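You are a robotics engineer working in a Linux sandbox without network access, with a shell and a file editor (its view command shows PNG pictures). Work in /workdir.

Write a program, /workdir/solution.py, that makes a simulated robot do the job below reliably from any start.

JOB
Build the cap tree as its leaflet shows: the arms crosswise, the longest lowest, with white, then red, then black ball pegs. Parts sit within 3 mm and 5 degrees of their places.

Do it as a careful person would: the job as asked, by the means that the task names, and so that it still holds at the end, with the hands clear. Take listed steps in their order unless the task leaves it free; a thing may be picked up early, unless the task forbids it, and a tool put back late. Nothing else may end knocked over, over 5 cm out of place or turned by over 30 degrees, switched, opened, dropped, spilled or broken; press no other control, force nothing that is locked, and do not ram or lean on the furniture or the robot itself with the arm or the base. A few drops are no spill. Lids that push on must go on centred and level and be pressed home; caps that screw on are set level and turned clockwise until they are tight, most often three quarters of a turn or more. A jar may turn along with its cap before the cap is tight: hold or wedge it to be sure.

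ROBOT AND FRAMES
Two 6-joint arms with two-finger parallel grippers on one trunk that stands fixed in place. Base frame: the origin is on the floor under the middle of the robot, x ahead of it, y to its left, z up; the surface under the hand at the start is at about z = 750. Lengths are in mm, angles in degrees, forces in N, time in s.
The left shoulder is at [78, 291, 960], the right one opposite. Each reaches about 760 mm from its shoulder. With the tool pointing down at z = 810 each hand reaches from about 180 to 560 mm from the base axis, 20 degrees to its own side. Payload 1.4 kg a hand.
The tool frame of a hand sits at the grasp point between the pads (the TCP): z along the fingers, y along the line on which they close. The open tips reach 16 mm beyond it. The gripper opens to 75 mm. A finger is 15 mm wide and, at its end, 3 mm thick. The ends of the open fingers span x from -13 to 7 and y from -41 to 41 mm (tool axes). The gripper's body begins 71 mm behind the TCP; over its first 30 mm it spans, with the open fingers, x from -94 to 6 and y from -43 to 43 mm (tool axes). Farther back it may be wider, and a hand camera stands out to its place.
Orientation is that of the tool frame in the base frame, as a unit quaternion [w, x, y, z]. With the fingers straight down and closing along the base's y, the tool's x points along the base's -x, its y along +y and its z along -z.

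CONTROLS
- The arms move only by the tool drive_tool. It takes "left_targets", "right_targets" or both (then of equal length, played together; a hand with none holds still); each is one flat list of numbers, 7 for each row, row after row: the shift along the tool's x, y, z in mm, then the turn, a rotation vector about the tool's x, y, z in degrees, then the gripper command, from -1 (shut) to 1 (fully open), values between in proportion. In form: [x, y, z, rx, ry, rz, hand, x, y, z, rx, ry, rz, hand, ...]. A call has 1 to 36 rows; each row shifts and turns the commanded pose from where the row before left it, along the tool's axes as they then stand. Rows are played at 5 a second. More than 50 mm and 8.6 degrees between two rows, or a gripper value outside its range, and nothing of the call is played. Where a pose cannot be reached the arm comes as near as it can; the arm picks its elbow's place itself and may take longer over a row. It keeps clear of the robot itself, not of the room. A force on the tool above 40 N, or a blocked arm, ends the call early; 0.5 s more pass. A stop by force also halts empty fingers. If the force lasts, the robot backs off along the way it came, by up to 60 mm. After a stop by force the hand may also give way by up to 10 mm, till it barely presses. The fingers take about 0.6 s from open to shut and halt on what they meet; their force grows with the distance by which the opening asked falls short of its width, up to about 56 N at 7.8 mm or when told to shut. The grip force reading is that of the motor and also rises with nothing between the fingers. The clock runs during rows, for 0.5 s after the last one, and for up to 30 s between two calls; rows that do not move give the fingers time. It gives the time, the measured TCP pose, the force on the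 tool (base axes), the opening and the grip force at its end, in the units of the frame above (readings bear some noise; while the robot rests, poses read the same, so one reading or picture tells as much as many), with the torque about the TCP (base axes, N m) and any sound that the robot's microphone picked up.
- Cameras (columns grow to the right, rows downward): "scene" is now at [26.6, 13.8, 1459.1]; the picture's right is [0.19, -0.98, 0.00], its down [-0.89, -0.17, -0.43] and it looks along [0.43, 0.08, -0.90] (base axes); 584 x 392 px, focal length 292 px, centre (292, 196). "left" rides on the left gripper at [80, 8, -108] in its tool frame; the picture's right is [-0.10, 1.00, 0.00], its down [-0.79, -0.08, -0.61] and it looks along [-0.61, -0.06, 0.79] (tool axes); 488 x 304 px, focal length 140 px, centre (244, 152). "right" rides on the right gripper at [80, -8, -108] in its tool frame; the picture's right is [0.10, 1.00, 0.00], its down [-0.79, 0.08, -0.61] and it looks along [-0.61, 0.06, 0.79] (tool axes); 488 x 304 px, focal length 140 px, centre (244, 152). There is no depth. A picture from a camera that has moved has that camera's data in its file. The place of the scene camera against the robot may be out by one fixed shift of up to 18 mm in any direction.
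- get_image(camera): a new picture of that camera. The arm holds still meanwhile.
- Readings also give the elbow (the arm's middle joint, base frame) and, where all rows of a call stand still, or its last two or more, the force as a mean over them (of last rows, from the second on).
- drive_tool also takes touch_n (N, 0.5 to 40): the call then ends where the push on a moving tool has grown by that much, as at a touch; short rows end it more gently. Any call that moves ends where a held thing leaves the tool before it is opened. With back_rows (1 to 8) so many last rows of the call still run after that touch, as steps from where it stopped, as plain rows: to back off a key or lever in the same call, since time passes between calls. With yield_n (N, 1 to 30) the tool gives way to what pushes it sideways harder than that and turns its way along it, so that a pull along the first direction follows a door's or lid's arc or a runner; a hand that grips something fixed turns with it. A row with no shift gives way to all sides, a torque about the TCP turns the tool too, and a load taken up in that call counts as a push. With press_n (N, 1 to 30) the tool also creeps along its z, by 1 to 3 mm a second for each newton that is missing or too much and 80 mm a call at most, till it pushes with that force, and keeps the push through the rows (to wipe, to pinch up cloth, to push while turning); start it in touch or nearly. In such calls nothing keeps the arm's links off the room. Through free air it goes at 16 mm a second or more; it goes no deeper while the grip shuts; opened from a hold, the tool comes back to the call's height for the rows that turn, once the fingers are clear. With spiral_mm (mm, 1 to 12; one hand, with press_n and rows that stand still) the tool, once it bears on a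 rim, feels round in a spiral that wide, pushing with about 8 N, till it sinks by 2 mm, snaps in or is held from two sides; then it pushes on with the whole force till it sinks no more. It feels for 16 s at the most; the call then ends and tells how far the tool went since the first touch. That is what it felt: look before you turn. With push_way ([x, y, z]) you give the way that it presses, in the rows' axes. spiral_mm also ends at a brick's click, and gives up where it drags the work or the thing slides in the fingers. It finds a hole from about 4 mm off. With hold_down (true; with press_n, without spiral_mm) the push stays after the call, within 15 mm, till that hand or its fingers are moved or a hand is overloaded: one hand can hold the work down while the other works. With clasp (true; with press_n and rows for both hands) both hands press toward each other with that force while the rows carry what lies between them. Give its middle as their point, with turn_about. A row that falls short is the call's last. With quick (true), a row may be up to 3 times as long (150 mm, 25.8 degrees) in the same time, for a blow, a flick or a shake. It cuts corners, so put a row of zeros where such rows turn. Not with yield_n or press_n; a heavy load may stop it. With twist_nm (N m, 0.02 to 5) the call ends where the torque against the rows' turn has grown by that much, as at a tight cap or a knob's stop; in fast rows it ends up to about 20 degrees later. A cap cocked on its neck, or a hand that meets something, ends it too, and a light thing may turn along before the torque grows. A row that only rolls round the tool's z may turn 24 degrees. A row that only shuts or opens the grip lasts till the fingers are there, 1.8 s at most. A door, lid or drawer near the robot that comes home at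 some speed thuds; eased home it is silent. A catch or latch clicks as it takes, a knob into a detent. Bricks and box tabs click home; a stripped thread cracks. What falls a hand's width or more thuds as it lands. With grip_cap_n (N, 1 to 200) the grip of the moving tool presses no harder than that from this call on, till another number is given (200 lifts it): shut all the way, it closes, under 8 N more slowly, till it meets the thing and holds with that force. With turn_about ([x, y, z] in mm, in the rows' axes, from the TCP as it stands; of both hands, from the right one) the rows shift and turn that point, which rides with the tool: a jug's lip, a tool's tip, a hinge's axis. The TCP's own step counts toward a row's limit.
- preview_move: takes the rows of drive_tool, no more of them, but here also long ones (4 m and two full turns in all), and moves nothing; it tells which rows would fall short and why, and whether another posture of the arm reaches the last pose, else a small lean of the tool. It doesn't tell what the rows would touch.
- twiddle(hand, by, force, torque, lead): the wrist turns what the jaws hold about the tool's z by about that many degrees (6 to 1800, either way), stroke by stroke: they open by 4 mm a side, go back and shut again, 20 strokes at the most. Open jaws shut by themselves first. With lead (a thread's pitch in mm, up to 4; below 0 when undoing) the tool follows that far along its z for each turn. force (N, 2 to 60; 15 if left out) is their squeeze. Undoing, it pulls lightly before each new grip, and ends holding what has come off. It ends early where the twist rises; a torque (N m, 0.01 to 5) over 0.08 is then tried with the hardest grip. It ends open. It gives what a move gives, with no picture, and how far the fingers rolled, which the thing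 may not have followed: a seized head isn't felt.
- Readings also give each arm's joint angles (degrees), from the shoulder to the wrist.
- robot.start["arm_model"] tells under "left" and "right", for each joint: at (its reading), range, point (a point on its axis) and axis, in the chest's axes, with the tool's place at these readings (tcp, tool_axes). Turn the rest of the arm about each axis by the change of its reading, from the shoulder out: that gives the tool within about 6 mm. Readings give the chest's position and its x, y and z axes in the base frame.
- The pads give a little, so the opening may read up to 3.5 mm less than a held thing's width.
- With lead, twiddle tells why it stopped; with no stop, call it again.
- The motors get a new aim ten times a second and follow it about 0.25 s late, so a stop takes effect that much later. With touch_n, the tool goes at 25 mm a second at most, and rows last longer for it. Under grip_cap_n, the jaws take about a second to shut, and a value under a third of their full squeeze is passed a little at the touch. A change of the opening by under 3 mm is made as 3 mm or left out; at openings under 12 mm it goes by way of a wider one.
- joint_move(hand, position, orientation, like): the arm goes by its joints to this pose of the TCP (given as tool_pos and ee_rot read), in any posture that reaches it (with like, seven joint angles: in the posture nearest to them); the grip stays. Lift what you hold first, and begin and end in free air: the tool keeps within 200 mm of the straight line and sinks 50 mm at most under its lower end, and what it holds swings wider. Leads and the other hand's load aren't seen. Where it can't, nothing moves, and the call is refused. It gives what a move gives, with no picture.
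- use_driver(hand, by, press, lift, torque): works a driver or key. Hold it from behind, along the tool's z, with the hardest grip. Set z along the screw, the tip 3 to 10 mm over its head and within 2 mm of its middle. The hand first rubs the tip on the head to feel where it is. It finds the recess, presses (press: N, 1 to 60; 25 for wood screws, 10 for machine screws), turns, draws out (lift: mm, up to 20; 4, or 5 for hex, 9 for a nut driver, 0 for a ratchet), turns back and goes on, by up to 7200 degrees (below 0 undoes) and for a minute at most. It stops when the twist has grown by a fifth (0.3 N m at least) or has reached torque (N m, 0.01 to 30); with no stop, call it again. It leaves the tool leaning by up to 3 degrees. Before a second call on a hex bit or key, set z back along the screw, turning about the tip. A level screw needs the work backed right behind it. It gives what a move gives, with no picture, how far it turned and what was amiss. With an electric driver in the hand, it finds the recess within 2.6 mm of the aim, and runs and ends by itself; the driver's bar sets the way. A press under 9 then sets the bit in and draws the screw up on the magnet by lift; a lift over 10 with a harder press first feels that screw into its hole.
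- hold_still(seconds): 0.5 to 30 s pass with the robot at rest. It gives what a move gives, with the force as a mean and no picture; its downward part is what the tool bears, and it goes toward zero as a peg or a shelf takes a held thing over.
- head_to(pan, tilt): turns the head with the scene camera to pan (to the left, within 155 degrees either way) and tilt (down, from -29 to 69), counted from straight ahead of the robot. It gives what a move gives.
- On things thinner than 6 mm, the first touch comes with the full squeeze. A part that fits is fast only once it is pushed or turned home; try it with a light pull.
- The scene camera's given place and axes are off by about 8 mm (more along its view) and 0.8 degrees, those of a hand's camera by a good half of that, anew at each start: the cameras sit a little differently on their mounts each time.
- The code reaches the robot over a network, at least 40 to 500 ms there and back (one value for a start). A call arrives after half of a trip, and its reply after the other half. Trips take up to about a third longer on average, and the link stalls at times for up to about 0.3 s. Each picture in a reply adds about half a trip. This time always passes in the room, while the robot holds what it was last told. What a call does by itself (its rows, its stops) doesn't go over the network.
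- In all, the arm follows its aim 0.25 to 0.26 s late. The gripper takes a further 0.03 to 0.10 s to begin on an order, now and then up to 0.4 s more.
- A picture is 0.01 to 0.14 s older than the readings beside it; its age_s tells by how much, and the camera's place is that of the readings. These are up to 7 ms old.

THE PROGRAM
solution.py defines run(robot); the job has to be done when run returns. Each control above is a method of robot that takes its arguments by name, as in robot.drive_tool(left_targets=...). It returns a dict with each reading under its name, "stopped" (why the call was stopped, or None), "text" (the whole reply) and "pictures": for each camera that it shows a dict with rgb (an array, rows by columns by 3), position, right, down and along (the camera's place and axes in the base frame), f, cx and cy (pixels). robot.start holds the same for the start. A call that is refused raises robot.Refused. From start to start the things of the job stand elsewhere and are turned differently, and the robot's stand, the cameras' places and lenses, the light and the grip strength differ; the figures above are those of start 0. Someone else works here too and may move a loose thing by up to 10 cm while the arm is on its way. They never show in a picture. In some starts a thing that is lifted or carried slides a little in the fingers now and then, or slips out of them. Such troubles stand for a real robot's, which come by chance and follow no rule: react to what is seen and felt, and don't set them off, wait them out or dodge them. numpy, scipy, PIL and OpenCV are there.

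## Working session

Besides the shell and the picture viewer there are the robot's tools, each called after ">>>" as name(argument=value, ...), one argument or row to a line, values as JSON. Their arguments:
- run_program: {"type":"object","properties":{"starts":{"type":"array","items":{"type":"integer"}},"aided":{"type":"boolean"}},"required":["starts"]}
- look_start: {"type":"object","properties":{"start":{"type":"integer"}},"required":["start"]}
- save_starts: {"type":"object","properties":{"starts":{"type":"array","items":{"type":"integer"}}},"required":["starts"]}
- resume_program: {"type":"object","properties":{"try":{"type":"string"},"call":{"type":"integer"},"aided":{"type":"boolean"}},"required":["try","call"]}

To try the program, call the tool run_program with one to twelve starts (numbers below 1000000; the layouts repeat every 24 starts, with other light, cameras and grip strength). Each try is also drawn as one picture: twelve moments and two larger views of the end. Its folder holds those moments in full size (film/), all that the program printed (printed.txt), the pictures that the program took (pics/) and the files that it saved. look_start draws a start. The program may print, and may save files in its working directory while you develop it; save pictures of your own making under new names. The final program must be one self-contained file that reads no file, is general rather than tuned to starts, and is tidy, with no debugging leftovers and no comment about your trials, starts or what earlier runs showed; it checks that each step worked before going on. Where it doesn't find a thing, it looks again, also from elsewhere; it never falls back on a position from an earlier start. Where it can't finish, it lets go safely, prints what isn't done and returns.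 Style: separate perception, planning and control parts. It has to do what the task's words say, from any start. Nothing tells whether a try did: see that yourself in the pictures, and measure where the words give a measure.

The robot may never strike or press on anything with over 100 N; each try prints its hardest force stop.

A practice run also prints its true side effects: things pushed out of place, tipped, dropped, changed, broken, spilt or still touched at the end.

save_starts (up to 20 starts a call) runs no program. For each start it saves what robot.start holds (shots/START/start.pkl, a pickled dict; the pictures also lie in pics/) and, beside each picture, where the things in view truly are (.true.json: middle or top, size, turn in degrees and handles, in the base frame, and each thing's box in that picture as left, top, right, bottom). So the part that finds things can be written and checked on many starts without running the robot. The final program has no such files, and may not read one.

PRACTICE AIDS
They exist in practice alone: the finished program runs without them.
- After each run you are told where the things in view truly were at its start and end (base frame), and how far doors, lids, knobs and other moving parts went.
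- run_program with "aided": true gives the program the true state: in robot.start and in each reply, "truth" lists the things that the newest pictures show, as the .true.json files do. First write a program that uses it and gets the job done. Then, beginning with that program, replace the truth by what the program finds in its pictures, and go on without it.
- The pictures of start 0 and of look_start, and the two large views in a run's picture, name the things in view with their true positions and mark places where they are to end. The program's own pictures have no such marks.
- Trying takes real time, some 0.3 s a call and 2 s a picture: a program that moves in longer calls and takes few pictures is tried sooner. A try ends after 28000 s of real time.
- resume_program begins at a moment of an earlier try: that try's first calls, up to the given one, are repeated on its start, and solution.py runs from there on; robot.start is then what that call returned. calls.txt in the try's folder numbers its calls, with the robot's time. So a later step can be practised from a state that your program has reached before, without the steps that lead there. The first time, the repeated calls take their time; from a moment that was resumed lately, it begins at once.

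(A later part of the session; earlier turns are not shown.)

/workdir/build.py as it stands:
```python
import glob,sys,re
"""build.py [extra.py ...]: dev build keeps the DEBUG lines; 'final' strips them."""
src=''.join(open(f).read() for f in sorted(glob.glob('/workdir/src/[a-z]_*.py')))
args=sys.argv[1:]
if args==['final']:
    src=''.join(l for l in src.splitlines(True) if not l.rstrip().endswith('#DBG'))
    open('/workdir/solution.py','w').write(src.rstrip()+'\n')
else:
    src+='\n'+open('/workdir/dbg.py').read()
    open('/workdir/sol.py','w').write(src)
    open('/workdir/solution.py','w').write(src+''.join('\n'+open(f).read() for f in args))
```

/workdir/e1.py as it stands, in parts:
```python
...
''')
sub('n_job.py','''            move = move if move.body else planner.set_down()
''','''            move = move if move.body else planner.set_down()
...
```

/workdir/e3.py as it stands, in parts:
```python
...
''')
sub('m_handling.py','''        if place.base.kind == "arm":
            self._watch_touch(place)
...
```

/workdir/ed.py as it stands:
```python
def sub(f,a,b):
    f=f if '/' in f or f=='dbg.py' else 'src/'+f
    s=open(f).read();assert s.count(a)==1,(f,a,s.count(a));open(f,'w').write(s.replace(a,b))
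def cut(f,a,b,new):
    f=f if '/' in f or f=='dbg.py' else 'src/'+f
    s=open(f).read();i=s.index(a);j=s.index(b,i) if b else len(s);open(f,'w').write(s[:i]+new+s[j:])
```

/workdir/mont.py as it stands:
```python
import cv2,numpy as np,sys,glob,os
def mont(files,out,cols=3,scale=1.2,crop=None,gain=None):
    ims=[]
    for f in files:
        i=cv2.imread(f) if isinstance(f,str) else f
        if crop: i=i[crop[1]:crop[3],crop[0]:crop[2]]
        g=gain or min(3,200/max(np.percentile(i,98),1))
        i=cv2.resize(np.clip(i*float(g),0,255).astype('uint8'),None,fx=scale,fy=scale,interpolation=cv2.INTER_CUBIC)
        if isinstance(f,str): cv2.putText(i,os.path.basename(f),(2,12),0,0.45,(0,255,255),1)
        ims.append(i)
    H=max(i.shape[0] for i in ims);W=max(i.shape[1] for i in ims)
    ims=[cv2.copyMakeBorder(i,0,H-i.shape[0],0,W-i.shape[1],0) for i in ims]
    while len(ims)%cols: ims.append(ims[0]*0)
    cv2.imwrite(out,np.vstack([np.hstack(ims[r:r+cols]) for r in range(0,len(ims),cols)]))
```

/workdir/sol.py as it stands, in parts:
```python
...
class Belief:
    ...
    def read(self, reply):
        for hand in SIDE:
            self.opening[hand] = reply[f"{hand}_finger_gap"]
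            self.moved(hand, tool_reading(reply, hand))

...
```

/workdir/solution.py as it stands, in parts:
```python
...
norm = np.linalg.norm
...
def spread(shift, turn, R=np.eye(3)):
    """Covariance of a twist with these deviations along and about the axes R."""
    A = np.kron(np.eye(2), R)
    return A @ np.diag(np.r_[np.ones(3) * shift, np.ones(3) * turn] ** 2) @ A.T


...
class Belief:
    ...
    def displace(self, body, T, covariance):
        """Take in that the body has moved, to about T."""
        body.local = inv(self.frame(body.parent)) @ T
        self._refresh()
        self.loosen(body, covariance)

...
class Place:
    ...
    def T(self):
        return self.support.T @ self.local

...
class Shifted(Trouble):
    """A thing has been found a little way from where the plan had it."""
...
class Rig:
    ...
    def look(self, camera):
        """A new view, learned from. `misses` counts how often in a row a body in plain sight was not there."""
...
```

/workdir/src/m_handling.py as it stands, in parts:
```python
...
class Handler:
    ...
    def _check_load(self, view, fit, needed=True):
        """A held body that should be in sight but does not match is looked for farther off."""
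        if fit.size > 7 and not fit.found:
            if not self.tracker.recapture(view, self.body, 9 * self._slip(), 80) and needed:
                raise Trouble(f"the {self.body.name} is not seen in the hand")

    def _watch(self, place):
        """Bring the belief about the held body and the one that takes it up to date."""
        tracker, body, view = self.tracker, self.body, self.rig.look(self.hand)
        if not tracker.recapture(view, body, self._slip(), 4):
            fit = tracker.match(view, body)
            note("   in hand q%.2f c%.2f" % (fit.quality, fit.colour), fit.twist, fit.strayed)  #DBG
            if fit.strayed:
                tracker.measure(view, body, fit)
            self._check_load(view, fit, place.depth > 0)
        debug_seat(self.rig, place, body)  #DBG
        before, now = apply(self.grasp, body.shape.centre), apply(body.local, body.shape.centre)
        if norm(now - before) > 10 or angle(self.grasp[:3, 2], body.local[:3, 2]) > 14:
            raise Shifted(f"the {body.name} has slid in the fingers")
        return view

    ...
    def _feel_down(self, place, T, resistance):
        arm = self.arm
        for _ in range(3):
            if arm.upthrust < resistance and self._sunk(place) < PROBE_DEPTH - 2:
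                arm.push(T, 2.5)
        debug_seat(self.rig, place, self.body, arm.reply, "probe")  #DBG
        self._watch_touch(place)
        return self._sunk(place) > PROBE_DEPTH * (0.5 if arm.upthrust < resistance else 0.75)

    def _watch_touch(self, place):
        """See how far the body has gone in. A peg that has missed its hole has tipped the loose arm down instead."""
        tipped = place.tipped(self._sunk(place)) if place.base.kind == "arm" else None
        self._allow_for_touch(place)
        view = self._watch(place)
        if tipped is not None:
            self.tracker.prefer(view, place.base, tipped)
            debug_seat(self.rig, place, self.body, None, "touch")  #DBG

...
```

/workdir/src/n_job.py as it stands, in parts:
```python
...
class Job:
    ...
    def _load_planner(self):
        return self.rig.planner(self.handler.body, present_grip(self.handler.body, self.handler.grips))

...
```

```bash
cd /workdir && cat > t52.py <<'EOF'
import glob,re,numpy as np
for f in sorted(glob.glob('runs/0[123][0-9]_start*/log.txt')):
    if int(f[5:8])<17: continue
    L=open(f).read().splitlines()
    for i,l in enumerate(L):
        m=re.search(r'recapture (.*) here (\S+) (\S+) best (\S+) (\S+) c\S+ (\[.*\]) True',l)
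        if not m or m[1]=='foot': continue
        post=[x for x in L[i:i+6] if ('relerr' in x or 'held' in x or 'confirm' in x)][:1]
        if not post or not post[0].strip().startswith('watch'): continue
        k=max(j for j in range(i) if L[j].startswith('MOVE') and any('held' in x for x in L[j:i])) if any('held' in x for x in L[:i]) else 0
        k=max(j for j in range(i) if 'held' in L[j])-4
        qs=[re.search(r'here \S+ (\S+)',x)[1] for x in L[k:i] if 'recapture '+m[1] in x]
        pre=[x for x in L[k:i] if ('relerr' in x or 'held' in x)][-1]
        e=lambda x:x[x.rindex('err')+4:]
        print(f[5:-8],m[1],'prev',' '.join(qs[-4:]),'| here',m[2],m[3],'best',m[4],m[5],m[6],pre.split()[0],e(pre),'->',e(post[0]))
EOF
python3 t52.py | cut -c1-220
```

```text
017_start15 block prev 0.89 | here 21.3 0.74 best 32.5 0.89 [ 0.3  0.  -3.2  0.2 -1.9 -0. ] held [ 1.3 -0.6 -0.4 -0.1  0.3] -> [ 0.7 -0.5 -0.6  0.2  1.5]
017_start16 white peg prev 0.71 0.67 0.70 0.68 | here 1.1 0.48 best 6.6 0.61 [ 0.8 -3.1  3.4 -4.4 -2.8  1.1] probe [-1.2 -0.4 -2.   0.1 -4.6] -> [ 0.  -3.2  2.1  0.1 -1.6]
017_start16 white peg prev 0.70 0.68 0.48 0.53 | here 0.2 0.49 best 5.9 0.63 [-0.1 -2.1 -0.5 -6.   1.5 -5.8] probe [  0.1  -0.7  -1.3   0.1 -20.6] -> [  0.   -3.7  -0.6   0.  -15.9]
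017_start17 medium arm prev 0.93 | here 5.3 0.53 best 26.7 0.87 [ 0.1  0.8 -3.7 -1.2  0.2 -0.1] held [ 1.8  1.9  0.5 -0.4  0.6] -> [ 1.4  0.2 -0.3 -0.9  0. ]
017_start17 black peg prev 0.73 0.77 0.72 0.70 | here 6.8 0.65 best 12.2 0.80 [-0.4 -0.2  1.1 -1.9 -4.3 -3.4] watch [-2.5 -0.7  0.2  0.9 -5.1] -> [-0.8 -2.4  1.   1.   0.6]
017_start8 short arm prev 0.82 0.82 | here 19.0 0.67 best 32.3 0.75 [-0.4 -1.4  2.9 -5.7  4.8  0.2] watch [-1.4  1.6 -0.9 -0.7 -0.6] -> [-1.4 -1.1  1.8 -0.1  6.2]
020_start18 short arm prev 0.88 0.91 0.92 0.89 | here 20.6 0.71 best 38.3 0.91 [-0.1 -0.   2.4 -0.4  2.8  0. ] probe [ 1.5  0.  -3.3 -0.8 -2.4] -> [ 1.5 -0.8 -1.4 -1.   0.4]
020_start21 short arm prev 0.74 | here -14.8 0.35 best 38.4 0.69 [-0.1 -0.2 -2.5  0.8 -0.7 -0.5] held [ 2.2  1.7  0.1 -0.1 -0.3] -> None
020_start21 long arm prev 0.91 | here 13.5 0.69 best 30.0 0.87 [-0.1 -1.1 -3.4 -2.1 -0.9 -0. ] held [ 4.1  1.9  0.7 -0.9  0.6] -> [-0.4 -1.8  0.2 -0.4  0.5]
020_start22 short arm prev 0.81 | here 6.2 0.63 best 25.4 0.76 [-0.4 -0.9 -2.9 -3.6  0.5  0.5] held [ 1.5  1.2 -0.4 -0.8 -0.1] -> [ 0.1 -0.2  1.1 -0.6 -0.2]
020_start22 short arm prev 0.63 0.73 0.72 0.39 | here 19.5 0.68 best 30.1 0.76 [-0.7 -0.7 -3.9 -2.6  0.7 -0.1] probe [ 1.  -0.  -0.9 -1.6 -1.1] -> [ 1.1 -0.9 -5.4 -1.7  1.5]
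020_start29 block prev 0.47 0.26 | here -14.0 0.26 best 13.6 0.68 [  6.3  -0.5 -16.6  -3.4 -14.9   9.6] held [ -1.3 -17.    1.   17.5  -2.4] -> None
021_start17 medium arm prev 0.92 | here 5.0 0.54 best 28.8 0.92 [ 1.3 -0.1 -3.9  1.6 -2.2 -0.4] held [ 0.6  2.5 -0.  -0.1  0.2] -> None
021_start29 white peg prev 0.52 0.51 0.44 0.61 | here 1.3 0.45 best 6.0 0.59 [-3.2  2.6  2.3 -2.5  0.1 -2.3] probe [-0.5  1.9  1.4 -0.1  1. ] -> [-3.3  3.9  4.9 -0.5  0.5]
022_start49 block prev 0.92 | here 6.5 0.60 best 24.4 0.87 [-0.6 -0.4 -4.5  1.9 -3.1 -0.3] held [ 2.4  1.4  0.3 -0.3  0.4] -> None
022_start57 black peg prev 0.80 0.85 | here -10.3 0.21 best 0.3 0.53 [-5.5  4.9 -0.6 25.9  1.7 -8.6] watch None -> None
023_start58 short arm prev 0.77 0.65 | here 37.7 0.63 best 50.9 0.73 [ 0.4 -0.1  1.5  0.5 -1.6 -0.2] watch [ 0.  -0.1 -0.9 -1.9 -0.9] -> [-1.  -0.6  0.  -1.5 -1.3]
024_start60 black peg prev 0.40 0.44 0.44 0.55 | here -1.2 0.47 best 7.8 0.69 [  1.7  -4.3   0.2  16.2   7.2 -16.1] probe [ -4.  -14.2  -7.6   0.2 -74.9] -> [ -1.5 -15.1  -6.6   0.3 -57.4]
024_start60 black peg prev 0.44 0.55 0.47 0.33 | here -7.7 0.33 best 6.7 0.68 [ -1.7   8.8  -3.2  53.1 -29.3   9.4] watch [ -1.5 -15.1  -6.6   0.3 -57.4] -> [-0.3  3.4  0.3  0.6  0.6]
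025_start21 short arm prev 0.72 | here -18.5 0.33 best 42.8 0.74 [ 0.2 -0.1 -3.1  0.6 -0.9 -0.4] held [ 2.6  1.3 -0.7 -0.4 -0.4] -> None
026_start23 long arm prev 0.78 | here 4.0 0.55 best 36.0 0.86 [ 0.2  0.  -3.9 -0.3 -2.2 -0. ] held [ 4.   0.9  0.5 -1.9  0.2] -> [ 0.   0.5 -0.9  0.5  0.5]
026_start48 medium arm prev 0.89 | here 2.0 0.50 best 27.5 0.83 [ 0.1 -0.7 -3.9 -2.8 -0.8  0.1] held [ 2.4  0.8 -1.2 -0.2  0.8] -> [-0.9 -0.9  0.4 -0.2  0. ]
026_start52 black peg prev 0.63 0.71 0.63 0.60 | here 6.9 0.62 best 14.1 0.82 [ -0.5  -2.2   0.8 -16.4  -4.4 -17.5] probe [ -0.7   7.7  -2.9   0.  -16.5] -> [-1.9  2.2 -1.   0.  -0. ]
028_start79 long arm prev 0.89 | here 8.2 0.57 best 28.9 0.85 [-0.5  1.2 -3.7 -2.6 -1.9 -0.4] held [ 0.1 -0.1 -0.2  0.1 -0. ] -> [-2.2  1.7 -0.7 -0.4 -0.1]
028_start79 black peg prev 0.86 0.78 0.78 0.82 | here 6.0 0.71 best 12.6 0.83 [-0.5 -0.2  1.2 -4.8 -0.9  2.6] probe [ 2.8  0.5  1.1  1.6 -1.4] -> [-2.1 -1.7  1.2 -0.   1.5]
028_start81 long arm prev 0.60 0.63 0.67 0.67 | here -4.2 0.44 best 12.1 0.68 [-2.7  0.4  3.1  0.3  2.8  0.5] probe [-15.1   3.   -2.4  -0.   -3.7] -> [-17.8   2.9   1.2   0.5  -1.4]
028_start81 long arm prev 0.44 0.69 0.64 0.67 | here -11.5 0.39 best 11.9 0.64 [-0.2  0.1  2.1  0.5  3.  -0.1] probe [-17.8   3.2  -1.4   1.   -3.7] -> [-17.4   3.7   1.7   0.8  -1. ]
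028_start81 long arm prev 0.67 0.39 0.67 0.65 | here 1.5 0.56 best 12.7 0.65 [-0.5  0.2  1.5  0.7  2.1 -0.3] rim [-16.2   3.6  -0.9   0.9  -1.9] -> [-16.6   3.    0.6   0.8  -0.6]
028_start83 medium arm prev 0.89 | here 1.9 0.48 best 23.2 0.81 [ 2.2 -0.8 -6.1 -0.6 -2.   0.1] held [-0.2  0.6 -0.4  0.7 -0.3] -> [ 3.  -0.  -0.8  1.1 -0.3]
028_start83 short arm prev 0.69 | here -19.8 0.33 best 33.6 0.59 [-0.1 -1.  -3.2  0.6 -0.   0.1] held [ 2.9 -4.6  1.7 -0.   0.4] -> [ 0.5  0.2 -0.4  1.6 -1.1]
028_start84 long arm prev 0.48 0.47 0.46 | here -4.8 0.41 best 0.7 0.54 [-3.6  3.8  5.3 -2.5 -3.7 -1.1] watch None -> None
028_start84 long arm prev 0.49 0.51 0.51 0.52 | here -2.7 0.51 best 8.2 0.61 [ 3.7  0.7 -1.1  0.9 -2.2 -0. ] rim None -> None
028_start84 long arm prev 0.88 | here 1.3 0.52 best 25.7 0.85 [-0.2  0.2 -3.5  3.1  2.2 -0.5] held [-5.1  3.5  0.   1.1  0.4] -> [ 1.1 -2.  -0.6 -0.   0.2]
029_start84 red peg prev 0.77 0.76 0.65 0.64 | here 3.9 0.56 best 8.5 0.72 [  0.9   2.7  -1.1 -14.5   7.1  15.3] rim [ -1.5   3.4  -1.3  -1.6 -15.6] -> [-2.3  2.7 -2.5 -1.6  0.3]
032_start103 white peg prev 0.78 0.70 0.70 0.69 | here 6.3 0.65 best 15.8 0.79 [ -4.8   3.2  -0.6   9.3  11.4 -14. ] probe [-0.3  0.9  0.4  0.1 -1.6] -> [-7.2  6.2  0.7  0.6 12.7]
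```

```bash
cd /workdir && ls runs/030_start102/pics/*.png | xargs -n1 basename | sed 's/.png//' | tr '\n' ' ' | cut -c1-1300
```

```text
000_left 000_right 000_scene 005_scene 008_left 010_left 015_right 017_right 020_right 023_right 025_right 028_right 031_right 034_right 040_left 042_left 055_left 059_left 062_left 069_left 072_left 075_left 079_left 086_left 095_left 098_left 104_left 109_right 112_right 119_right 121_right 123_right 126_right 132_right 139_right 144_left 147_left 153_left 156_left 158_left 160_left 166_left 172_left 178_left 183_left 190_left 195_left 201_left 204_left 211_left 216_left 219_left 223_left 227_right 229_right 234_scene 236_left 238_left 242_right 244_right 247_right 249_right 254_right 257_right 259_right 263_right 270_right 274_right 280_right 283_right 286_right 290_right 292_right 298_right 300_right 302_right 306_right 312_right 316_right 319_right 321_scene 324_right 326_right 336_right 339_scene 342_left 345_left 351_left 353_left 355_left 360_left 366_left 374_left 377_left 380_left 386_left 388_left 390_left 394_left 401_left 408_left 412_right 416_right 421_right 424_right 426_right 430_right 436_right 441_right 447_right 450_right 453_right 457_right 459_right 465_right 467_right 470_right 472_right 478_right 483_right 486_right 488_scene 491_right 493_right 503_right 505_scene 508_right 510_right 516_right 518_right 521_right 524_right 531_right 539_right 542_right 54
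```

```bash
cd /workdir && python3 -c "
from mont import mont
import glob
fs=sorted(glob.glob('runs/030_start102/pics/*.png'))
fs=[f for f in fs if 'scene' not in f][38:74]
mont(fs,'m1.png',9,0.8,crop=(145,20,345,200))
"
```

```text
(no output)
```

View /workdir/m1.png

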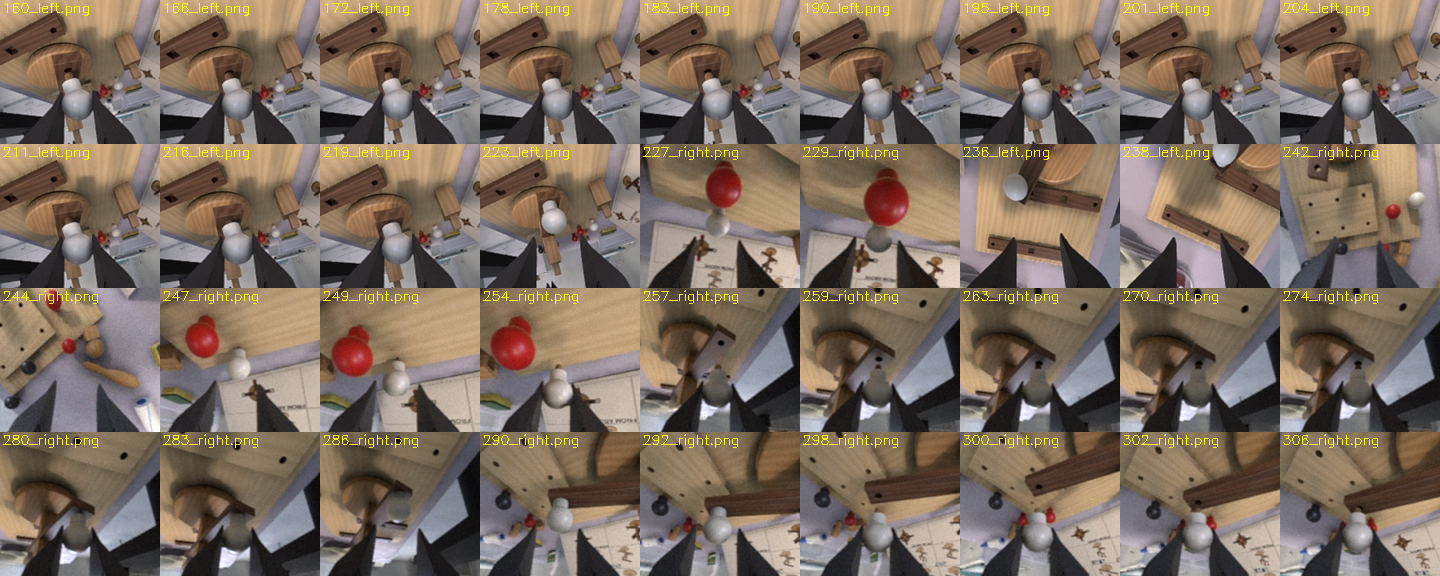

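```bash
cd /workdir && export OMP_NUM_THREADS=1 && cat > e4.py <<'EOF'
from ed import *
sub('m_handling.py','''    def _watch(self, place):
        """Bring the belief about the held body and the one that takes it up to date."""
        tracker, body, view = self.tracker, self.body, self.rig.look(self.hand)
''','''    def _watch(self, place, touching=False):
        """Bring the belief about the held body and the one that takes it up to date.

        A body that seems to jump while it is half hidden in its seat has to be lifted and judged again.
        """
        tracker, body, view = self.tracker, self.body, self.rig.look(self.hand)
        expected = body.T
''')
sub('m_handling.py','''            self._check_load(view, fit, place.depth > 0)
''','''            self._check_load(view, fit, place.depth > 0)
        elif touching and norm(body.T[:3, 3] - expected[:3, 3]) > 5:
            self.belief.displace(body, expected, spread(0.5, 1))
            raise Shifted(f"the {body.name} may have slid in the fingers")
''')
sub('m_handling.py','''        view = self._watch(place)
        if tipped''','''        view = self._watch(place, touching=True)
        if tipped''')
sub('n_job.py','''        for _ in range(3):
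            move = self._load_planner()''','''        for _ in range(4):
            move = self._load_planner()''')
EOF
python3 e4.py && python3 build.py && python3 lint.py solution.py | head -5
```

```text
attr? room.min 1669
attr? room.argmax 2599
attr? (share * place).sum 671
```

>>> run_program(
  starts=[103,102,127,112,113,114],
  aided=true,
)

```text
start 103: the program ran to its end; ended at 1218 s after 492 calls; force stops 0; side effects: none; picture: runs/033_start103/film.png
truly, at the start (base frame, mm): tree foot middle [486.0, 59.0, 819.0], turned -61.0 degrees; long arm middle [515.0, 280.0, 765.0], turned 0.0 degrees; ball peg middle [471.0, -207.0, 788.0], turned -93.0 degrees; ball peg middle [549.0, -251.0, 780.0], turned 62.0 degrees; trunk block middle [689.0, -54.0, 810.0], turned -148.0 degrees; medium arm middle [515.0, 345.0, 765.0], turned 0.0 degrees; ball peg middle [534.0, -95.0, 790.0], turned -90.0 degrees; ball peg middle [409.0, -206.0, 788.0], turned -76.0 degrees; trunk block middle [640.0, -130.0, 810.0], turned -90.0 degrees; short arm middle [515.0, 215.0, 765.0], turned 0.0 degrees; ball peg middle [534.0, -170.0, 790.0], turned -90.0 degrees; ball peg middle [347.0, -251.0, 780.0], turned 121.0 degrees; tree top middle [646.0, -223.0, 796.0], turned -2.0 degrees; cap tree board middle [515.0, 70.0, 761.0], turned -90.0 degrees; lint roller roll middle [622.0, -557.0, 776.0], turned to 0.0 degrees (shut 0.0, open 360.0); cap brush middle [609.0, -378.0, 766.0], turned -62.0 degrees
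truly, at the end (base frame, mm): tree foot middle [486.0, 58.0, 819.0], turned -60.0 degrees; long arm middle [486.0, 58.0, 855.0], turned -60.0 degrees; ball peg middle [559.0, -66.0, 879.0], turned -31.0 degrees; ball peg middle [414.0, 183.0, 879.0], turned 110.0 degrees; trunk block middle [736.0, -33.0, 789.0], turned -165.0 degrees; medium arm middle [486.0, 58.0, 941.0], turned 29.0 degrees; ball peg middle [534.0, -95.0, 790.0], turned -90.0 degrees; ball peg middle [409.0, -206.0, 788.0], turned -76.0 degrees; trunk block middle [486.0, 58.0, 914.0], turned -61.0 degrees; short arm middle [572.0, 155.0, 765.0], turned -60.0 degrees; ball peg middle [534.0, -170.0, 790.0], turned -90.0 degrees; ball peg middle [347.0, -251.0, 780.0], turned 121.0 degrees; tree top middle [646.0, -223.0, 796.0], turned -2.0 degrees; cap brush middle [609.0, -378.0, 766.0], turned -62.0 degrees; box lid middle [663.0, 558.0, 850.0], turned -88.0 degrees; lint roller roll middle [622.0, -557.0, 776.0], turned to 0.0 degrees (shut 0.0, open 360.0)
truly, parts that move: lint roller roll turns from 0 (shut) to 360 (open) degrees: 0 at the start, 0 to 0 on the way, 0 at the end
Shifted: the long arm lies otherwise than thought.
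Trouble: the long arm sticks at the mouth of its seat.
Misplaced: something has been moved.
Misplaced: no way to bring the block to its place.
Misplaced: no way to bring the block to its place.
Misplaced: no way to bring the block to its place.
Misplaced: no way to bring the block to its place.
Misplaced: no way to bring the block to its place.
Misplaced: no way to bring the block to its place.
Misplaced: no way to bring the block to its place.
Misplaced: no way to bring the block to its place.
Misplaced: no way to bring the block to its place.
Misplaced: no way to bring the block to its place.
Misplaced: no way to bring the block to its place.
Misplaced: no way to bring the block to its place.
Misplaced: no way to bring the block to its place.
Misplaced: no way to bring the block to its place.
Misplaced: no way to bring the block to its place.
Misplaced: no way to bring the block to its place.
Misplaced: no way to bring the block to its place.
Misplaced: no way to bring the block to its place.
Not done: block, red peg, red peg, short arm, top, black peg, black peg.
pics 170 t 1471

start 102: the program ran to its end; ended at 1090 s after 646 calls; force stops 0; side effects: none; picture: runs/033_start102/film.png
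truly, at the start (base frame, mm): tree foot middle [485.0, 20.0, 819.0], turned -90.0 degrees; long arm middle [465.0, 230.0, 765.0], turned 0.0 degrees; ball peg middle [610.0, -185.0, 788.0], turned 15.0 degrees; ball peg middle [412.0, -220.0, 790.0], turned -90.0 degrees; trunk block middle [614.0, 32.0, 810.0], turned -173.0 degrees; medium arm middle [465.0, 295.0, 765.0], turned 0.0 degrees; ball peg middle [512.0, -297.0, 780.0], turned 52.0 degrees; ball peg middle [548.0, -202.0, 788.0], turned -174.0 degrees; trunk block middle [530.0, -141.0, 810.0], turned -100.0 degrees; short arm middle [465.0, 165.0, 765.0], turned 0.0 degrees; ball peg middle [399.0, -272.0, 788.0], turned -94.0 degrees; ball peg middle [295.0, -308.0, 780.0], turned -3.0 degrees; tree top middle [569.0, -330.0, 772.0], turned -22.0 degrees; box lid middle [613.0, 508.0, 850.0], turned -88.0 degrees; baseball cap middle [622.0, 514.0, 799.0], its own corners [[473.0, 580.0, 765.0], [483.0, 430.0, 763.0], [693.0, 438.0, 765.0], [750.0, 607.0, 812.0]], 68% lying open; baseball cap middle [619.0, 514.0, 796.0], its own corners [[483.0, 586.0, 756.0], [489.0, 432.0, 756.0], [697.0, 453.0, 764.0], [698.0, 589.0, 766.0]], 70% lying open
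truly, at the end (base frame, mm): tree foot middle [446.0, 27.0, 819.0], turned -110.0 degrees; long arm middle [446.0, 27.0, 855.0], turned -110.0 degrees; ball peg middle [396.0, -108.0, 879.0], turned 27.0 degrees; ball peg middle [495.0, 163.0, 879.0], turned -109.0 degrees; trunk block middle [446.0, 27.0, 1000.0], turned -110.0 degrees; medium arm middle [446.0, 27.0, 941.0], turned -20.0 degrees; ball peg middle [339.0, 65.0, 965.0], turned -155.0 degrees; ball peg middle [553.0, -12.0, 965.0], turned 156.0 degrees; trunk block middle [446.0, 27.0, 914.0], turned -109.0 degrees; short arm middle [446.0, 27.0, 1027.0], turned 70.0 degrees; ball peg middle [417.0, -52.0, 1051.0], turned -145.0 degrees; ball peg middle [475.0, 106.0, 1051.0], turned 21.0 degrees; tree top middle [445.0, 27.0, 1072.0], turned 160.0 degrees; cap brush middle [557.0, -429.0, 766.0], turned -60.0 degrees; box lid middle [613.0, 508.0, 850.0], turned -88.0 degrees; baseball cap middle [622.0, 514.0, 799.0], its own corners [[473.0, 580.0, 765.0], [483.0, 430.0, 763.0], [693.0, 438.0, 765.0], [750.0, 607.0, 812.0]], 68% lying open
truly, parts that move: lint roller roll turns from 0 (shut) to 360 (open) degrees: 0 at the start, 0 to 0 on the way, 0 at the end
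Misplaced: the white peg is not where it was.
Trouble: the right hand does not reach that far.
The cap tree is built.
pics 168 t 1607

start 127: the program ran to its end; ended at 763 s after 519 calls; force stops 0; side effects: none; picture: runs/033_start127/film.png
truly, at the start (base frame, mm): tree foot middle [486.0, 59.0, 819.0], turned -61.0 degrees; long arm middle [515.0, 280.0, 765.0], turned 0.0 degrees; ball peg middle [471.0, -207.0, 788.0], turned -93.0 degrees; ball peg middle [549.0, -251.0, 780.0], turned 62.0 degrees; trunk block middle [689.0, -54.0, 810.0], turned -148.0 degrees; medium arm middle [515.0, 345.0, 765.0], turned 0.0 degrees; ball peg middle [534.0, -95.0, 790.0], turned -90.0 degrees; ball peg middle [409.0, -206.0, 788.0], turned -76.0 degrees; trunk block middle [640.0, -130.0, 810.0], turned -90.0 degrees; short arm middle [515.0, 215.0, 765.0], turned 0.0 degrees; ball peg middle [534.0, -170.0, 790.0], turned -90.0 degrees; ball peg middle [347.0, -251.0, 780.0], turned 121.0 degrees; tree top middle [646.0, -223.0, 796.0], turned -2.0 degrees; cap tree board middle [515.0, 70.0, 761.0], turned -90.0 degrees
truly, at the end (base frame, mm): tree foot middle [485.0, 58.0, 819.0], turned -59.0 degrees; long arm middle [485.0, 58.0, 855.0], turned 31.0 degrees; ball peg middle [609.0, 131.0, 879.0], turned -105.0 degrees; ball peg middle [362.0, -17.0, 879.0], turned 61.0 degrees; trunk block middle [486.0, 58.0, 1000.0], turned -149.0 degrees; medium arm middle [486.0, 58.0, 941.0], turned -59.0 degrees; ball peg middle [428.0, 155.0, 965.0], turned -111.0 degrees; ball peg middle [544.0, -40.0, 965.0], turned -78.0 degrees; trunk block middle [486.0, 58.0, 914.0], turned -59.0 degrees; short arm middle [486.0, 58.0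, 1027.0], turned 31.0 degrees; ball peg middle [413.0, 15.0, 1051.0], turned -79.0 degrees; ball peg middle [558.0, 102.0, 1051.0], turned 152.0 degrees; tree top middle [486.0, 58.0, 1072.0], turned 31.0 degrees; cap brush middle [609.0, -378.0, 766.0], turned -62.0 degrees; lint roller roll middle [622.0, -557.0, 776.0], turned to 0.0 degrees (shut 0.0, open 360.0)
truly, parts that move: lint roller roll turns from 0 (shut) to 360 (open) degrees: 0 at the start, 0 to 0 on the way, 0 at the end
Misplaced: the medium arm is not where it was.
The cap tree is built.
pics 137 t 1134

start 112: the program ran to its end; ended at 785 s after 537 calls; force stops 0; side effects: none; picture: runs/033_start112/film.png
truly, at the start (base frame, mm): tree foot middle [394.0, -12.0, 819.0], turned -91.0 degrees; long arm middle [415.0, 230.0, 765.0], turned 0.0 degrees; ball peg middle [290.0, -145.0, 790.0], turned -90.0 degrees; ball peg middle [380.0, -297.0, 780.0], turned -103.0 degrees; trunk block middle [569.0, 74.0, 810.0], turned -147.0 degrees; medium arm middle [415.0, 295.0, 765.0], turned 0.0 degrees; ball peg middle [564.0, -218.0, 788.0], turned -134.0 degrees; ball peg middle [433.0, -440.0, 766.0], turned -119.0 degrees; trunk block middle [507.0, -159.0, 810.0], turned 83.0 degrees; short arm middle [415.0, 165.0, 765.0], turned 0.0 degrees; ball peg middle [434.0, -220.0, 790.0], turned -90.0 degrees; ball peg middle [362.0, -145.0, 790.0], turned -90.0 degrees; tree top middle [317.0, -340.0, 772.0], turned -161.0 degrees; cap tree board middle [415.0, 20.0, 761.0], turned -90.0 degrees; cap brush middle [509.0, -428.0, 766.0], turned -62.0 degrees; lint roller roll middle [522.0, -607.0, 776.0], turned to 0.0 degrees (shut 0.0, open 360.0)
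truly, at the end (base frame, mm): tree foot middle [394.0, -13.0, 819.0], turned -90.0 degrees; long arm middle [394.0, -13.0, 855.0], turned 0.0 degrees; ball peg middle [249.0, -14.0, 879.0], turned -177.0 degrees; ball peg middle [538.0, -12.0, 879.0], turned -46.0 degrees; trunk block middle [394.0, -13.0, 1000.0], turned -179.0 degrees; medium arm middle [394.0, -13.0, 941.0], turned -90.0 degrees; ball peg middle [395.0, -127.0, 965.0], turned -67.0 degrees; ball peg middle [393.0, 101.0, 965.0], turned -153.0 degrees; trunk block middle [394.0, -13.0, 914.0], turned 90.0 degrees; short arm middle [393.0, -13.0, 1027.0], turned 0.0 degrees; ball peg middle [310.0, -13.0, 1051.0], turned -125.0 degrees; ball peg middle [477.0, -12.0, 1051.0], turned -60.0 degrees; tree top middle [393.0, -13.0, 1072.0], turned -90.0 degrees; box lid middle [563.0, 508.0, 850.0], turned -88.0 degrees; cap brush middle [511.0, -429.0, 766.0], turned -66.0 degrees; baseball cap middle [572.0, 514.0, 799.0], its own corners [[423.0, 580.0, 765.0], [433.0, 430.0, 763.0], [643.0, 438.0, 765.0], [700.0, 607.0, 812.0]], 68% lying open
truly, parts that move: lint roller roll turns from 0 (shut) to 360 (open) degrees: 0 at the start, 0 to 0 on the way, 0 at the end
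The cap tree is built.
pics 143 t 1184

start 113: the program ran to its end; ended at 813 s after 540 calls; force stops 0; side effects: none; picture: runs/033_start113/film.png
truly, at the start (base frame, mm): tree foot middle [432.0, 2.0, 819.0], turned -96.0 degrees; long arm middle [467.0, 230.0, 765.0], turned 0.0 degrees; ball peg middle [505.0, -278.0, 788.0], turned -66.0 degrees; ball peg middle [391.0, -278.0, 788.0], turned 45.0 degrees; trunk block middle [681.0, 15.0, 796.0], turned 98.0 degrees; medium arm middle [516.0, 337.0, 764.0], turned -10.0 degrees; ball peg middle [487.0, -145.0, 790.0], turned -90.0 degrees; ball peg middle [287.0, -216.0, 780.0], turned 58.0 degrees; trunk block middle [576.0, -147.0, 810.0], turned -40.0 degrees; short arm middle [467.0, 165.0, 765.0], turned 0.0 degrees; ball peg middle [487.0, -220.0, 790.0], turned -90.0 degrees; ball peg middle [415.0, -145.0, 790.0], turned -90.0 degrees; tree top middle [569.0, -275.0, 796.0], turned 2.0 degrees; cap tree board middle [467.0, 20.0, 761.0], turned -90.0 degrees; cap brush middle [559.0, -428.0, 766.0], turned -62.0 degrees
truly, at the end (base frame, mm): tree foot middle [432.0, 2.0, 819.0], turned -96.0 degrees; long arm middle [432.0, 2.0, 855.0], turned -6.0 degrees; ball peg middle [289.0, 16.0, 879.0], turned -56.0 degrees; ball peg middle [576.0, -13.0, 879.0], turned 133.0 degrees; trunk block middle [432.0, 2.0, 1000.0], turned 175.0 degrees; medium arm middle [432.0, 2.0, 941.0], turned -95.0 degrees; ball peg middle [422.0, -112.0, 965.0], turned -173.0 degrees; ball peg middle [443.0, 115.0, 965.0], turned 66.0 degrees; trunk block middle [432.0, 2.0, 914.0], turned -5.0 degrees; short arm middle [432.0, 2.0, 1027.0], turned -5.0 degrees; ball peg middle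 [348.0, 10.0, 1051.0], turned -99.0 degrees; ball peg middle [515.0, -5.0, 1051.0], turned -89.0 degrees; tree top middle [432.0, 2.0, 1072.0], turned -5.0 degrees; cap brush middle [559.0, -428.0, 766.0], turned -62.0 degrees; box lid middle [613.0, 508.0, 850.0], turned -88.0 degrees; baseball cap middle [622.0, 514.0, 799.0], its own corners [[473.0, 580.0, 765.0], [483.0, 430.0, 763.0], [693.0, 438.0, 765.0], [750.0, 607.0, 812.0]], 68% lying open
truly, parts that move: lint roller roll turns from 0 (shut) to 360 (open) degrees: 0 at the start, 0 to 0 on the way, 0 at the end
The cap tree is built.
pics 142 t 1196

start 114: the program ran to its end; ended at 817 s after 500 calls; force stops 0; side effects: none; picture: runs/033_start114/film.png
truly, at the start (base frame, mm): tree foot middle [296.0, 96.0, 819.0], turned 98.0 degrees; long arm middle [365.0, 330.0, 765.0], turned 0.0 degrees; ball peg middle [251.0, -181.0, 788.0], turned 63.0 degrees; ball peg middle [412.0, -183.0, 788.0], turned 97.0 degrees; trunk block middle [487.0, 201.0, 810.0], turned 88.0 degrees; medium arm middle [365.0, 395.0, 765.0], turned 0.0 degrees; ball peg middle [384.0, -45.0, 790.0], turned -90.0 degrees; ball peg middle [203.0, -42.0, 788.0], turned 19.0 degrees; trunk block middle [346.0, -185.0, 810.0], turned 72.0 degrees; short arm middle [365.0, 265.0, 765.0], turned 0.0 degrees; ball peg middle [384.0, -120.0, 790.0], turned -90.0 degrees; ball peg middle [487.0, -67.0, 788.0], turned -116.0 degrees; tree top middle [478.0, -141.0, 796.0], turned -114.0 degrees; cap tree board middle [365.0, 120.0, 761.0], turned -90.0 degrees; cap brush middle [459.0, -328.0, 766.0], turned -62.0 degrees; cap tree leaflet middle [690.0, 194.0, 883.0], turned -84.0 degrees
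truly, at the end (base frame, mm): tree foot middle [296.0, 95.0, 819.0], turned 100.0 degrees; long arm middle [296.0, 95.0, 855.0], turned -81.0 degrees; ball peg middle [273.0, 237.0, 879.0], turned 48.0 degrees; ball peg middle [320.0, -47.0, 879.0], turned -144.0 degrees; trunk block middle [296.0, 95.0, 914.0], turned 10.0 degrees; medium arm middle [296.0, 95.0, 941.0], turned 9.0 degrees; ball peg middle [184.0, 77.0, 965.0], turned -154.0 degrees; ball peg middle [409.0, 114.0, 965.0], turned 98.0 degrees; trunk block middle [296.0, 95.0, 1000.0], turned -171.0 degrees; short arm middle [295.0, 95.0, 1027.0], turned -81.0 degrees; ball peg middle [281.0, 178.0, 1051.0], turned -159.0 degrees; ball peg middle [309.0, 12.0, 1051.0], turned -23.0 degrees; tree top middle [295.0, 95.0, 1072.0], turned -80.0 degrees; lint roller roll middle [472.0, -507.0, 776.0], turned to 0.0 degrees (shut 0.0, open 360.0); cap brush middle [459.0, -328.0, 766.0], turned -62.0 degrees; lint roller middle [465.0, -558.0, 776.0], turned 82.0 degrees
truly, parts that move: lint roller roll turns from 0 (shut) to 360 (open) degrees: 0 at the start, 0 to 0 on the way, 0 at the end
The cap tree is built.
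pics 136 t 1232
```

```bash
cd /workdir && grep -n -E "MOVE|TROUBLE|MISS|PLAN|gone|take in" runs/033_start103/log.txt | cut -c1-170 | sed -n 14,48p; grep -E "^look" runs/033_start103/log.txt | cut -c1-130 | sed -n 9,42p
```

```text
42:PLAN la 0.5 bb 0.2 wp 0.0 wp 2.5 ma 0.6 bb 7.0 rp 1.7 rp 0.8 sa 6.6 tt 1.3 bp 3.0 bp 0.7
43:MOVE long arm [510.6 278.6 765.1] left cost 0.5 direct griptilt 29 op 51 z [ 50.   0. -87.] [ 44.  25. -87.]
57:TROUBLE the long arm lies otherwise than thought
60:PLAN la 1.8 bb 0.2 wp 0.0 wp 2.5 ma 0.7 bb 7.2 rp 0.7 rp 1.8 sa 6.6 tt 1.2 bp 3.3 bp 0.7
61:MOVE long arm [518.4 276.7 761.9] left cost 1.8 direct griptilt 29 op 51 z [ 51.   0. -86.] [ 43.  25. -87.]
129:TROUBLE the long arm sticks at the mouth of its seat
131:MOVE long arm [484.   59.  915.7] left cost 6.8 stop [554.1 282.3 758. ] t0 griptilt 30 op 51 z [ 43.  27. -86.] [ 51.   1. -86.]
157:PLAN la 0.3 bb 0.3 wp 0.4 wp 1.0 ma 3.0 bb 7.0 rp 1.5 rp 1.7 sa 6.7E tt 1.2 bp 1.0 bp 2.2
158:MOVE short arm [515.9 212.1 765.1] left cost 5.2 stop [571.4 153.6 758. ] t0 griptilt 40 op 51 z [ 64.  -1. -76.] [ 32. -56. -77.]
207:PLAN la 0.3 bb 0.3 wp 0.3 wp 1.0 ma 2.9 bb 7.3 rp 1.5 rp 1.7 sa 1.7 tt 1.2 bp 1.0 bp 2.1
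208:MOVE long arm [550.8 280.8 764.4] left cost 0.3 direct griptilt 25 op 51 z [ 43.  -1. -90.] [ 21. -37. -91.]
220:TROUBLE something has been moved
225:gone block [689.9 -58.5 800.3]
241:   take in 0.72 block [727.6 -37.9 785.9] tilt 63 err [-0.5  0.9  1.4 -0.6  0. ]
242:PLAN la 3.3 bb 0.3 wp 0.3 wp 1.0 ma 3.9 bb 40.0 rp 1.5 rp 1.7 sa 1.7 tt 1.2 bp 1.3 bp 2.1
243:MOVE long arm [551.3 280.5 764.5] left cost 3.3 direct griptilt 35 op 51 z [ 58.  -1. -82.] [ 28. -50. -82.]
331:PLAN bb 0.2 wp 0.3 wp 1.0 ma 4.1 bb 40.0 rp 1.4 rp 1.7 sa 1.7 tt 1.2 bp 1.3 bp 2.1
332:MOVE block [ 640.6 -134.8  800.6] right cost 0.2 direct griptilt 40 op 51 z [ 64.   0. -77.] [ 56.  32. -77.]
395:PLAN wp 0.3 wp 1.0 ma 4.1 bb 40.0 rp 1.5 rp 1.7 sa 1.7 tt 1.2 bp 1.4 bp 2.1
396:MOVE white peg [ 471.2 -212.7  800.1] right cost 0.3 direct griptilt 29 op 55 z [ 34. -36. -87.] [ 43.  25. -87.]
464:PLAN wp 1.0 ma 4.1 bb 40.0 rp 1.5 rp 1.7 sa 1.7 tt 1.2 bp 1.4 bp 2.1
465:MOVE white peg [ 549.7 -257.4  792.3] right cost 1.0 direct griptilt 40 op 55 z [ 62.  15. -77.] [ 32.  56. -77.]
516:MISS white peg 0 0 0
557:PLAN ma 4.2 bb 40.0 rp 1.5 rp 1.7 sa 1.7 tt 1.2 bp 1.4 bp 2.1
558:MOVE medium arm [512.7 342.  764.3] left cost 4.2 direct griptilt 40 op 51 z [ 65.  -2. -76.] [ 55.  32. -77.]
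628:PLAN bb 40.0 rp 1.3 rp 1.7 sa 1.7 tt 1.2 bp 1.4 bp 2.1
629:TROUBLE no way to bring the block to its place
641:PLAN bb 40.0 rp 1.5 rp 1.7 sa 1.7 tt 1.2 bp 1.1 bp 2.1
642:TROUBLE no way to bring the block to its place
654:PLAN bb 40.0 rp 1.5 rp 1.7 sa 1.7 tt 1.2 bp 1.1 bp 2.1
655:TROUBLE no way to bring the block to its place
667:PLAN bb 40.0 rp 1.5 rp 1.7 sa 1.7 tt 1.2 bp 1.4 bp 2.0
668:TROUBLE no way to bring the block to its place
680:PLAN bb 40.0 rp 1.5 rp 1.7 sa 1.7 tt 1.2 bp 1.4 bp 2.1
681:TROUBLE no way to bring the block to its place
look 9 left t180 reg 0.70 bb:86/92 la:77/94! ff:74/85 ma:91/92 sa:78/89 bb:83/93 bb:81/94
look 10 left t183 reg 0.71 bb:83/27 la:82/91 ff:70/70 ma:94/91 sa:74/86 bb:81/94 bb:81/93
look 11 left t200 reg 0.73 bb:84/84 la:77/92 ff:74/86 ma:93/93 sa:80/91 bb:82/94 bb:80/94
look 12 left t203 reg 0.77 bb:85/20 la:82/93 ff:76/73 ma:95/93 sa:82/88 bb:80/94 bb:78/93
look 13 left t218 reg 0.76 bb:84/40 ff:76/77 ma:93/93 sa:73/88 bb:83/95 bb:78/94
look 14 left t227 reg 0.78 bb:76/77 ff:63/77 ma:88/56 sa:88/68 bb:81/92 bb:88/86 tt:78/94 rp:87/87
look 15 left t231 reg 0.77 bb:83/79 ff:72/87 ma:88/51 sa:89/67 bb:78/93 bb:84/86 tt:80/95 rp:81/89 bp:84/33
look 16 left t236 reg 0.79 bb:85/77 ff:72/86 ma:88/51 sa:90/69 bb:81/96 bb:85/84 tt:78/95 rp:75/88 bp:84/54
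look 17 left t244 reg 0.81 bb:84/75 ff:67/86 ma:88/44 sa:89/68 bb:76/98 bb:86/86 tt:85/95 rp:79/87 bp:81/48
look 18 left t255 reg 0.81 bb:83/76 ff:74/85 ma:91/43 sa:90/68 bb:76/98 bb:86/86 tt:78/92 rp:83/87
look 19 left t274 reg 0.66 bb:90/38 ff:74/90 ma:89/91 sa:69/91 bb:82/99 bb:77/96
look 20 left t279 reg 0.73 bb:86/8 ff:79/70 ma:76/91 sa:85/76 bb:85/99 bb:77/95
look 21 left t289 reg 0.71 bb:88/62 la:81/96 ff:75/89 ma:91/92 sa:75/91 bb:75/95 bb:69/95
look 22 left t305 reg 0.70 bb:73/25 la:90/97 ff:74/89 ma:93/55 sa:76/86 bb:86/85 rp:80/87 bp:90/39
look 23 left t309 reg 0.74 bb:63/8 la:84/80 ff:68/69 ma:89/11 sa:76/83 bb:92/84 rp:88/75
look 24 left t318 reg 0.78 bb:76/20 la:81/83 ff:74/77 ma:89/18 bb:79/96 bb:90/87
look 25 left t329 reg 0.70 bb:75/38 la:86/98 ff:75/92 bb:87/96 rp:67/92 bp:92/53
look 26 left t334 reg 0.76 bb:72/16 la:87/98 ff:73/80 bb:86/94 rp:89/86 bp:88/75
look 27 left t349 reg 0.65 bb:74/68 la:68/95 ff:76/87 sa:82/92 bb:66/89 bb:18/9? bp:92/57
look 28 left t366 reg 0.68 bb:87/53 la:74/97 ff:75/94 ma:91/92 sa:81/91 bb:78/94 bb:30/16? tt:91/87
look 29 left t368 reg 0.68 bb:89/65 la:75/94 ff:81/76 ma:93/94 sa:79/88 bb:75/99 bb:33/13?
look 30 scene t375 reg 0.73 bb:83/94 la:68/94 ff:68/97 ma:88/87 sa:85/80 bb:69/89 bb:35/39? tt:69/84 wp:69/94 wp:66/92 rp:49/85 rp
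look 31 left t381 reg 0.74 bb:87/95 la:74/96 ff:77/97 ma:77/90 sa:81/88
look 32 left t383 reg 0.69 bb:88/96 la:72/96 ma:75/94 sa:65/95
look 33 right t391 reg 0.67 bb:78/94 ff:70/97 bb:61/97 tt:69/92 wp:88/99 wp:94/97 rp:64/86 bp:80/67
look 34 right t394 reg 0.72 bb:72/97 bb:77/95 tt:60/95 wp:93/99 wp:96/99 rp:75/88 rp:83/66 bp:68/76 bp:81/72
look 35 right t405 reg 0.78 bb:93/87 la:89/67 ff:71/25 ma:77/11 sa:89/29 bb:74/99
look 36 right t409 reg 0.78 bb:93/60 bb:81/98 tt:80/93
look 37 left t432 reg 0.76 bb:87/54 la:78/95 ff:76/83 ma:90/93 sa:80/89 bb:82/94 bb:83/95
look 38 left t435 reg 0.80 bb:85/33 la:81/93 ff:77/69 ma:90/91 sa:81/95 bb:87/96 bb:83/94
look 39 left t444 reg 0.80 bb:87/34 ff:79/68 ma:86/91 sa:78/93 bb:86/98 bb:82/94
look 40 left t453 reg 0.73 bb:78/76 ff:78/93 sa:93/91 bb:69/92 bb:76/90 wp:48/94 rp:28/88? bp:86/62
look 41 left t458 reg 0.76 bb:74/74 ff:69/92 sa:93/89 bb:81/92 bb:82/89 wp:40/92 rp:55/92 bp:85/71
look 42 left t462 reg 0.76 bb:77/74 ff:78/93 sa:94/83 bb:84/93 bb:80/90 wp:39/91? rp:73/91 bp:82/71
```

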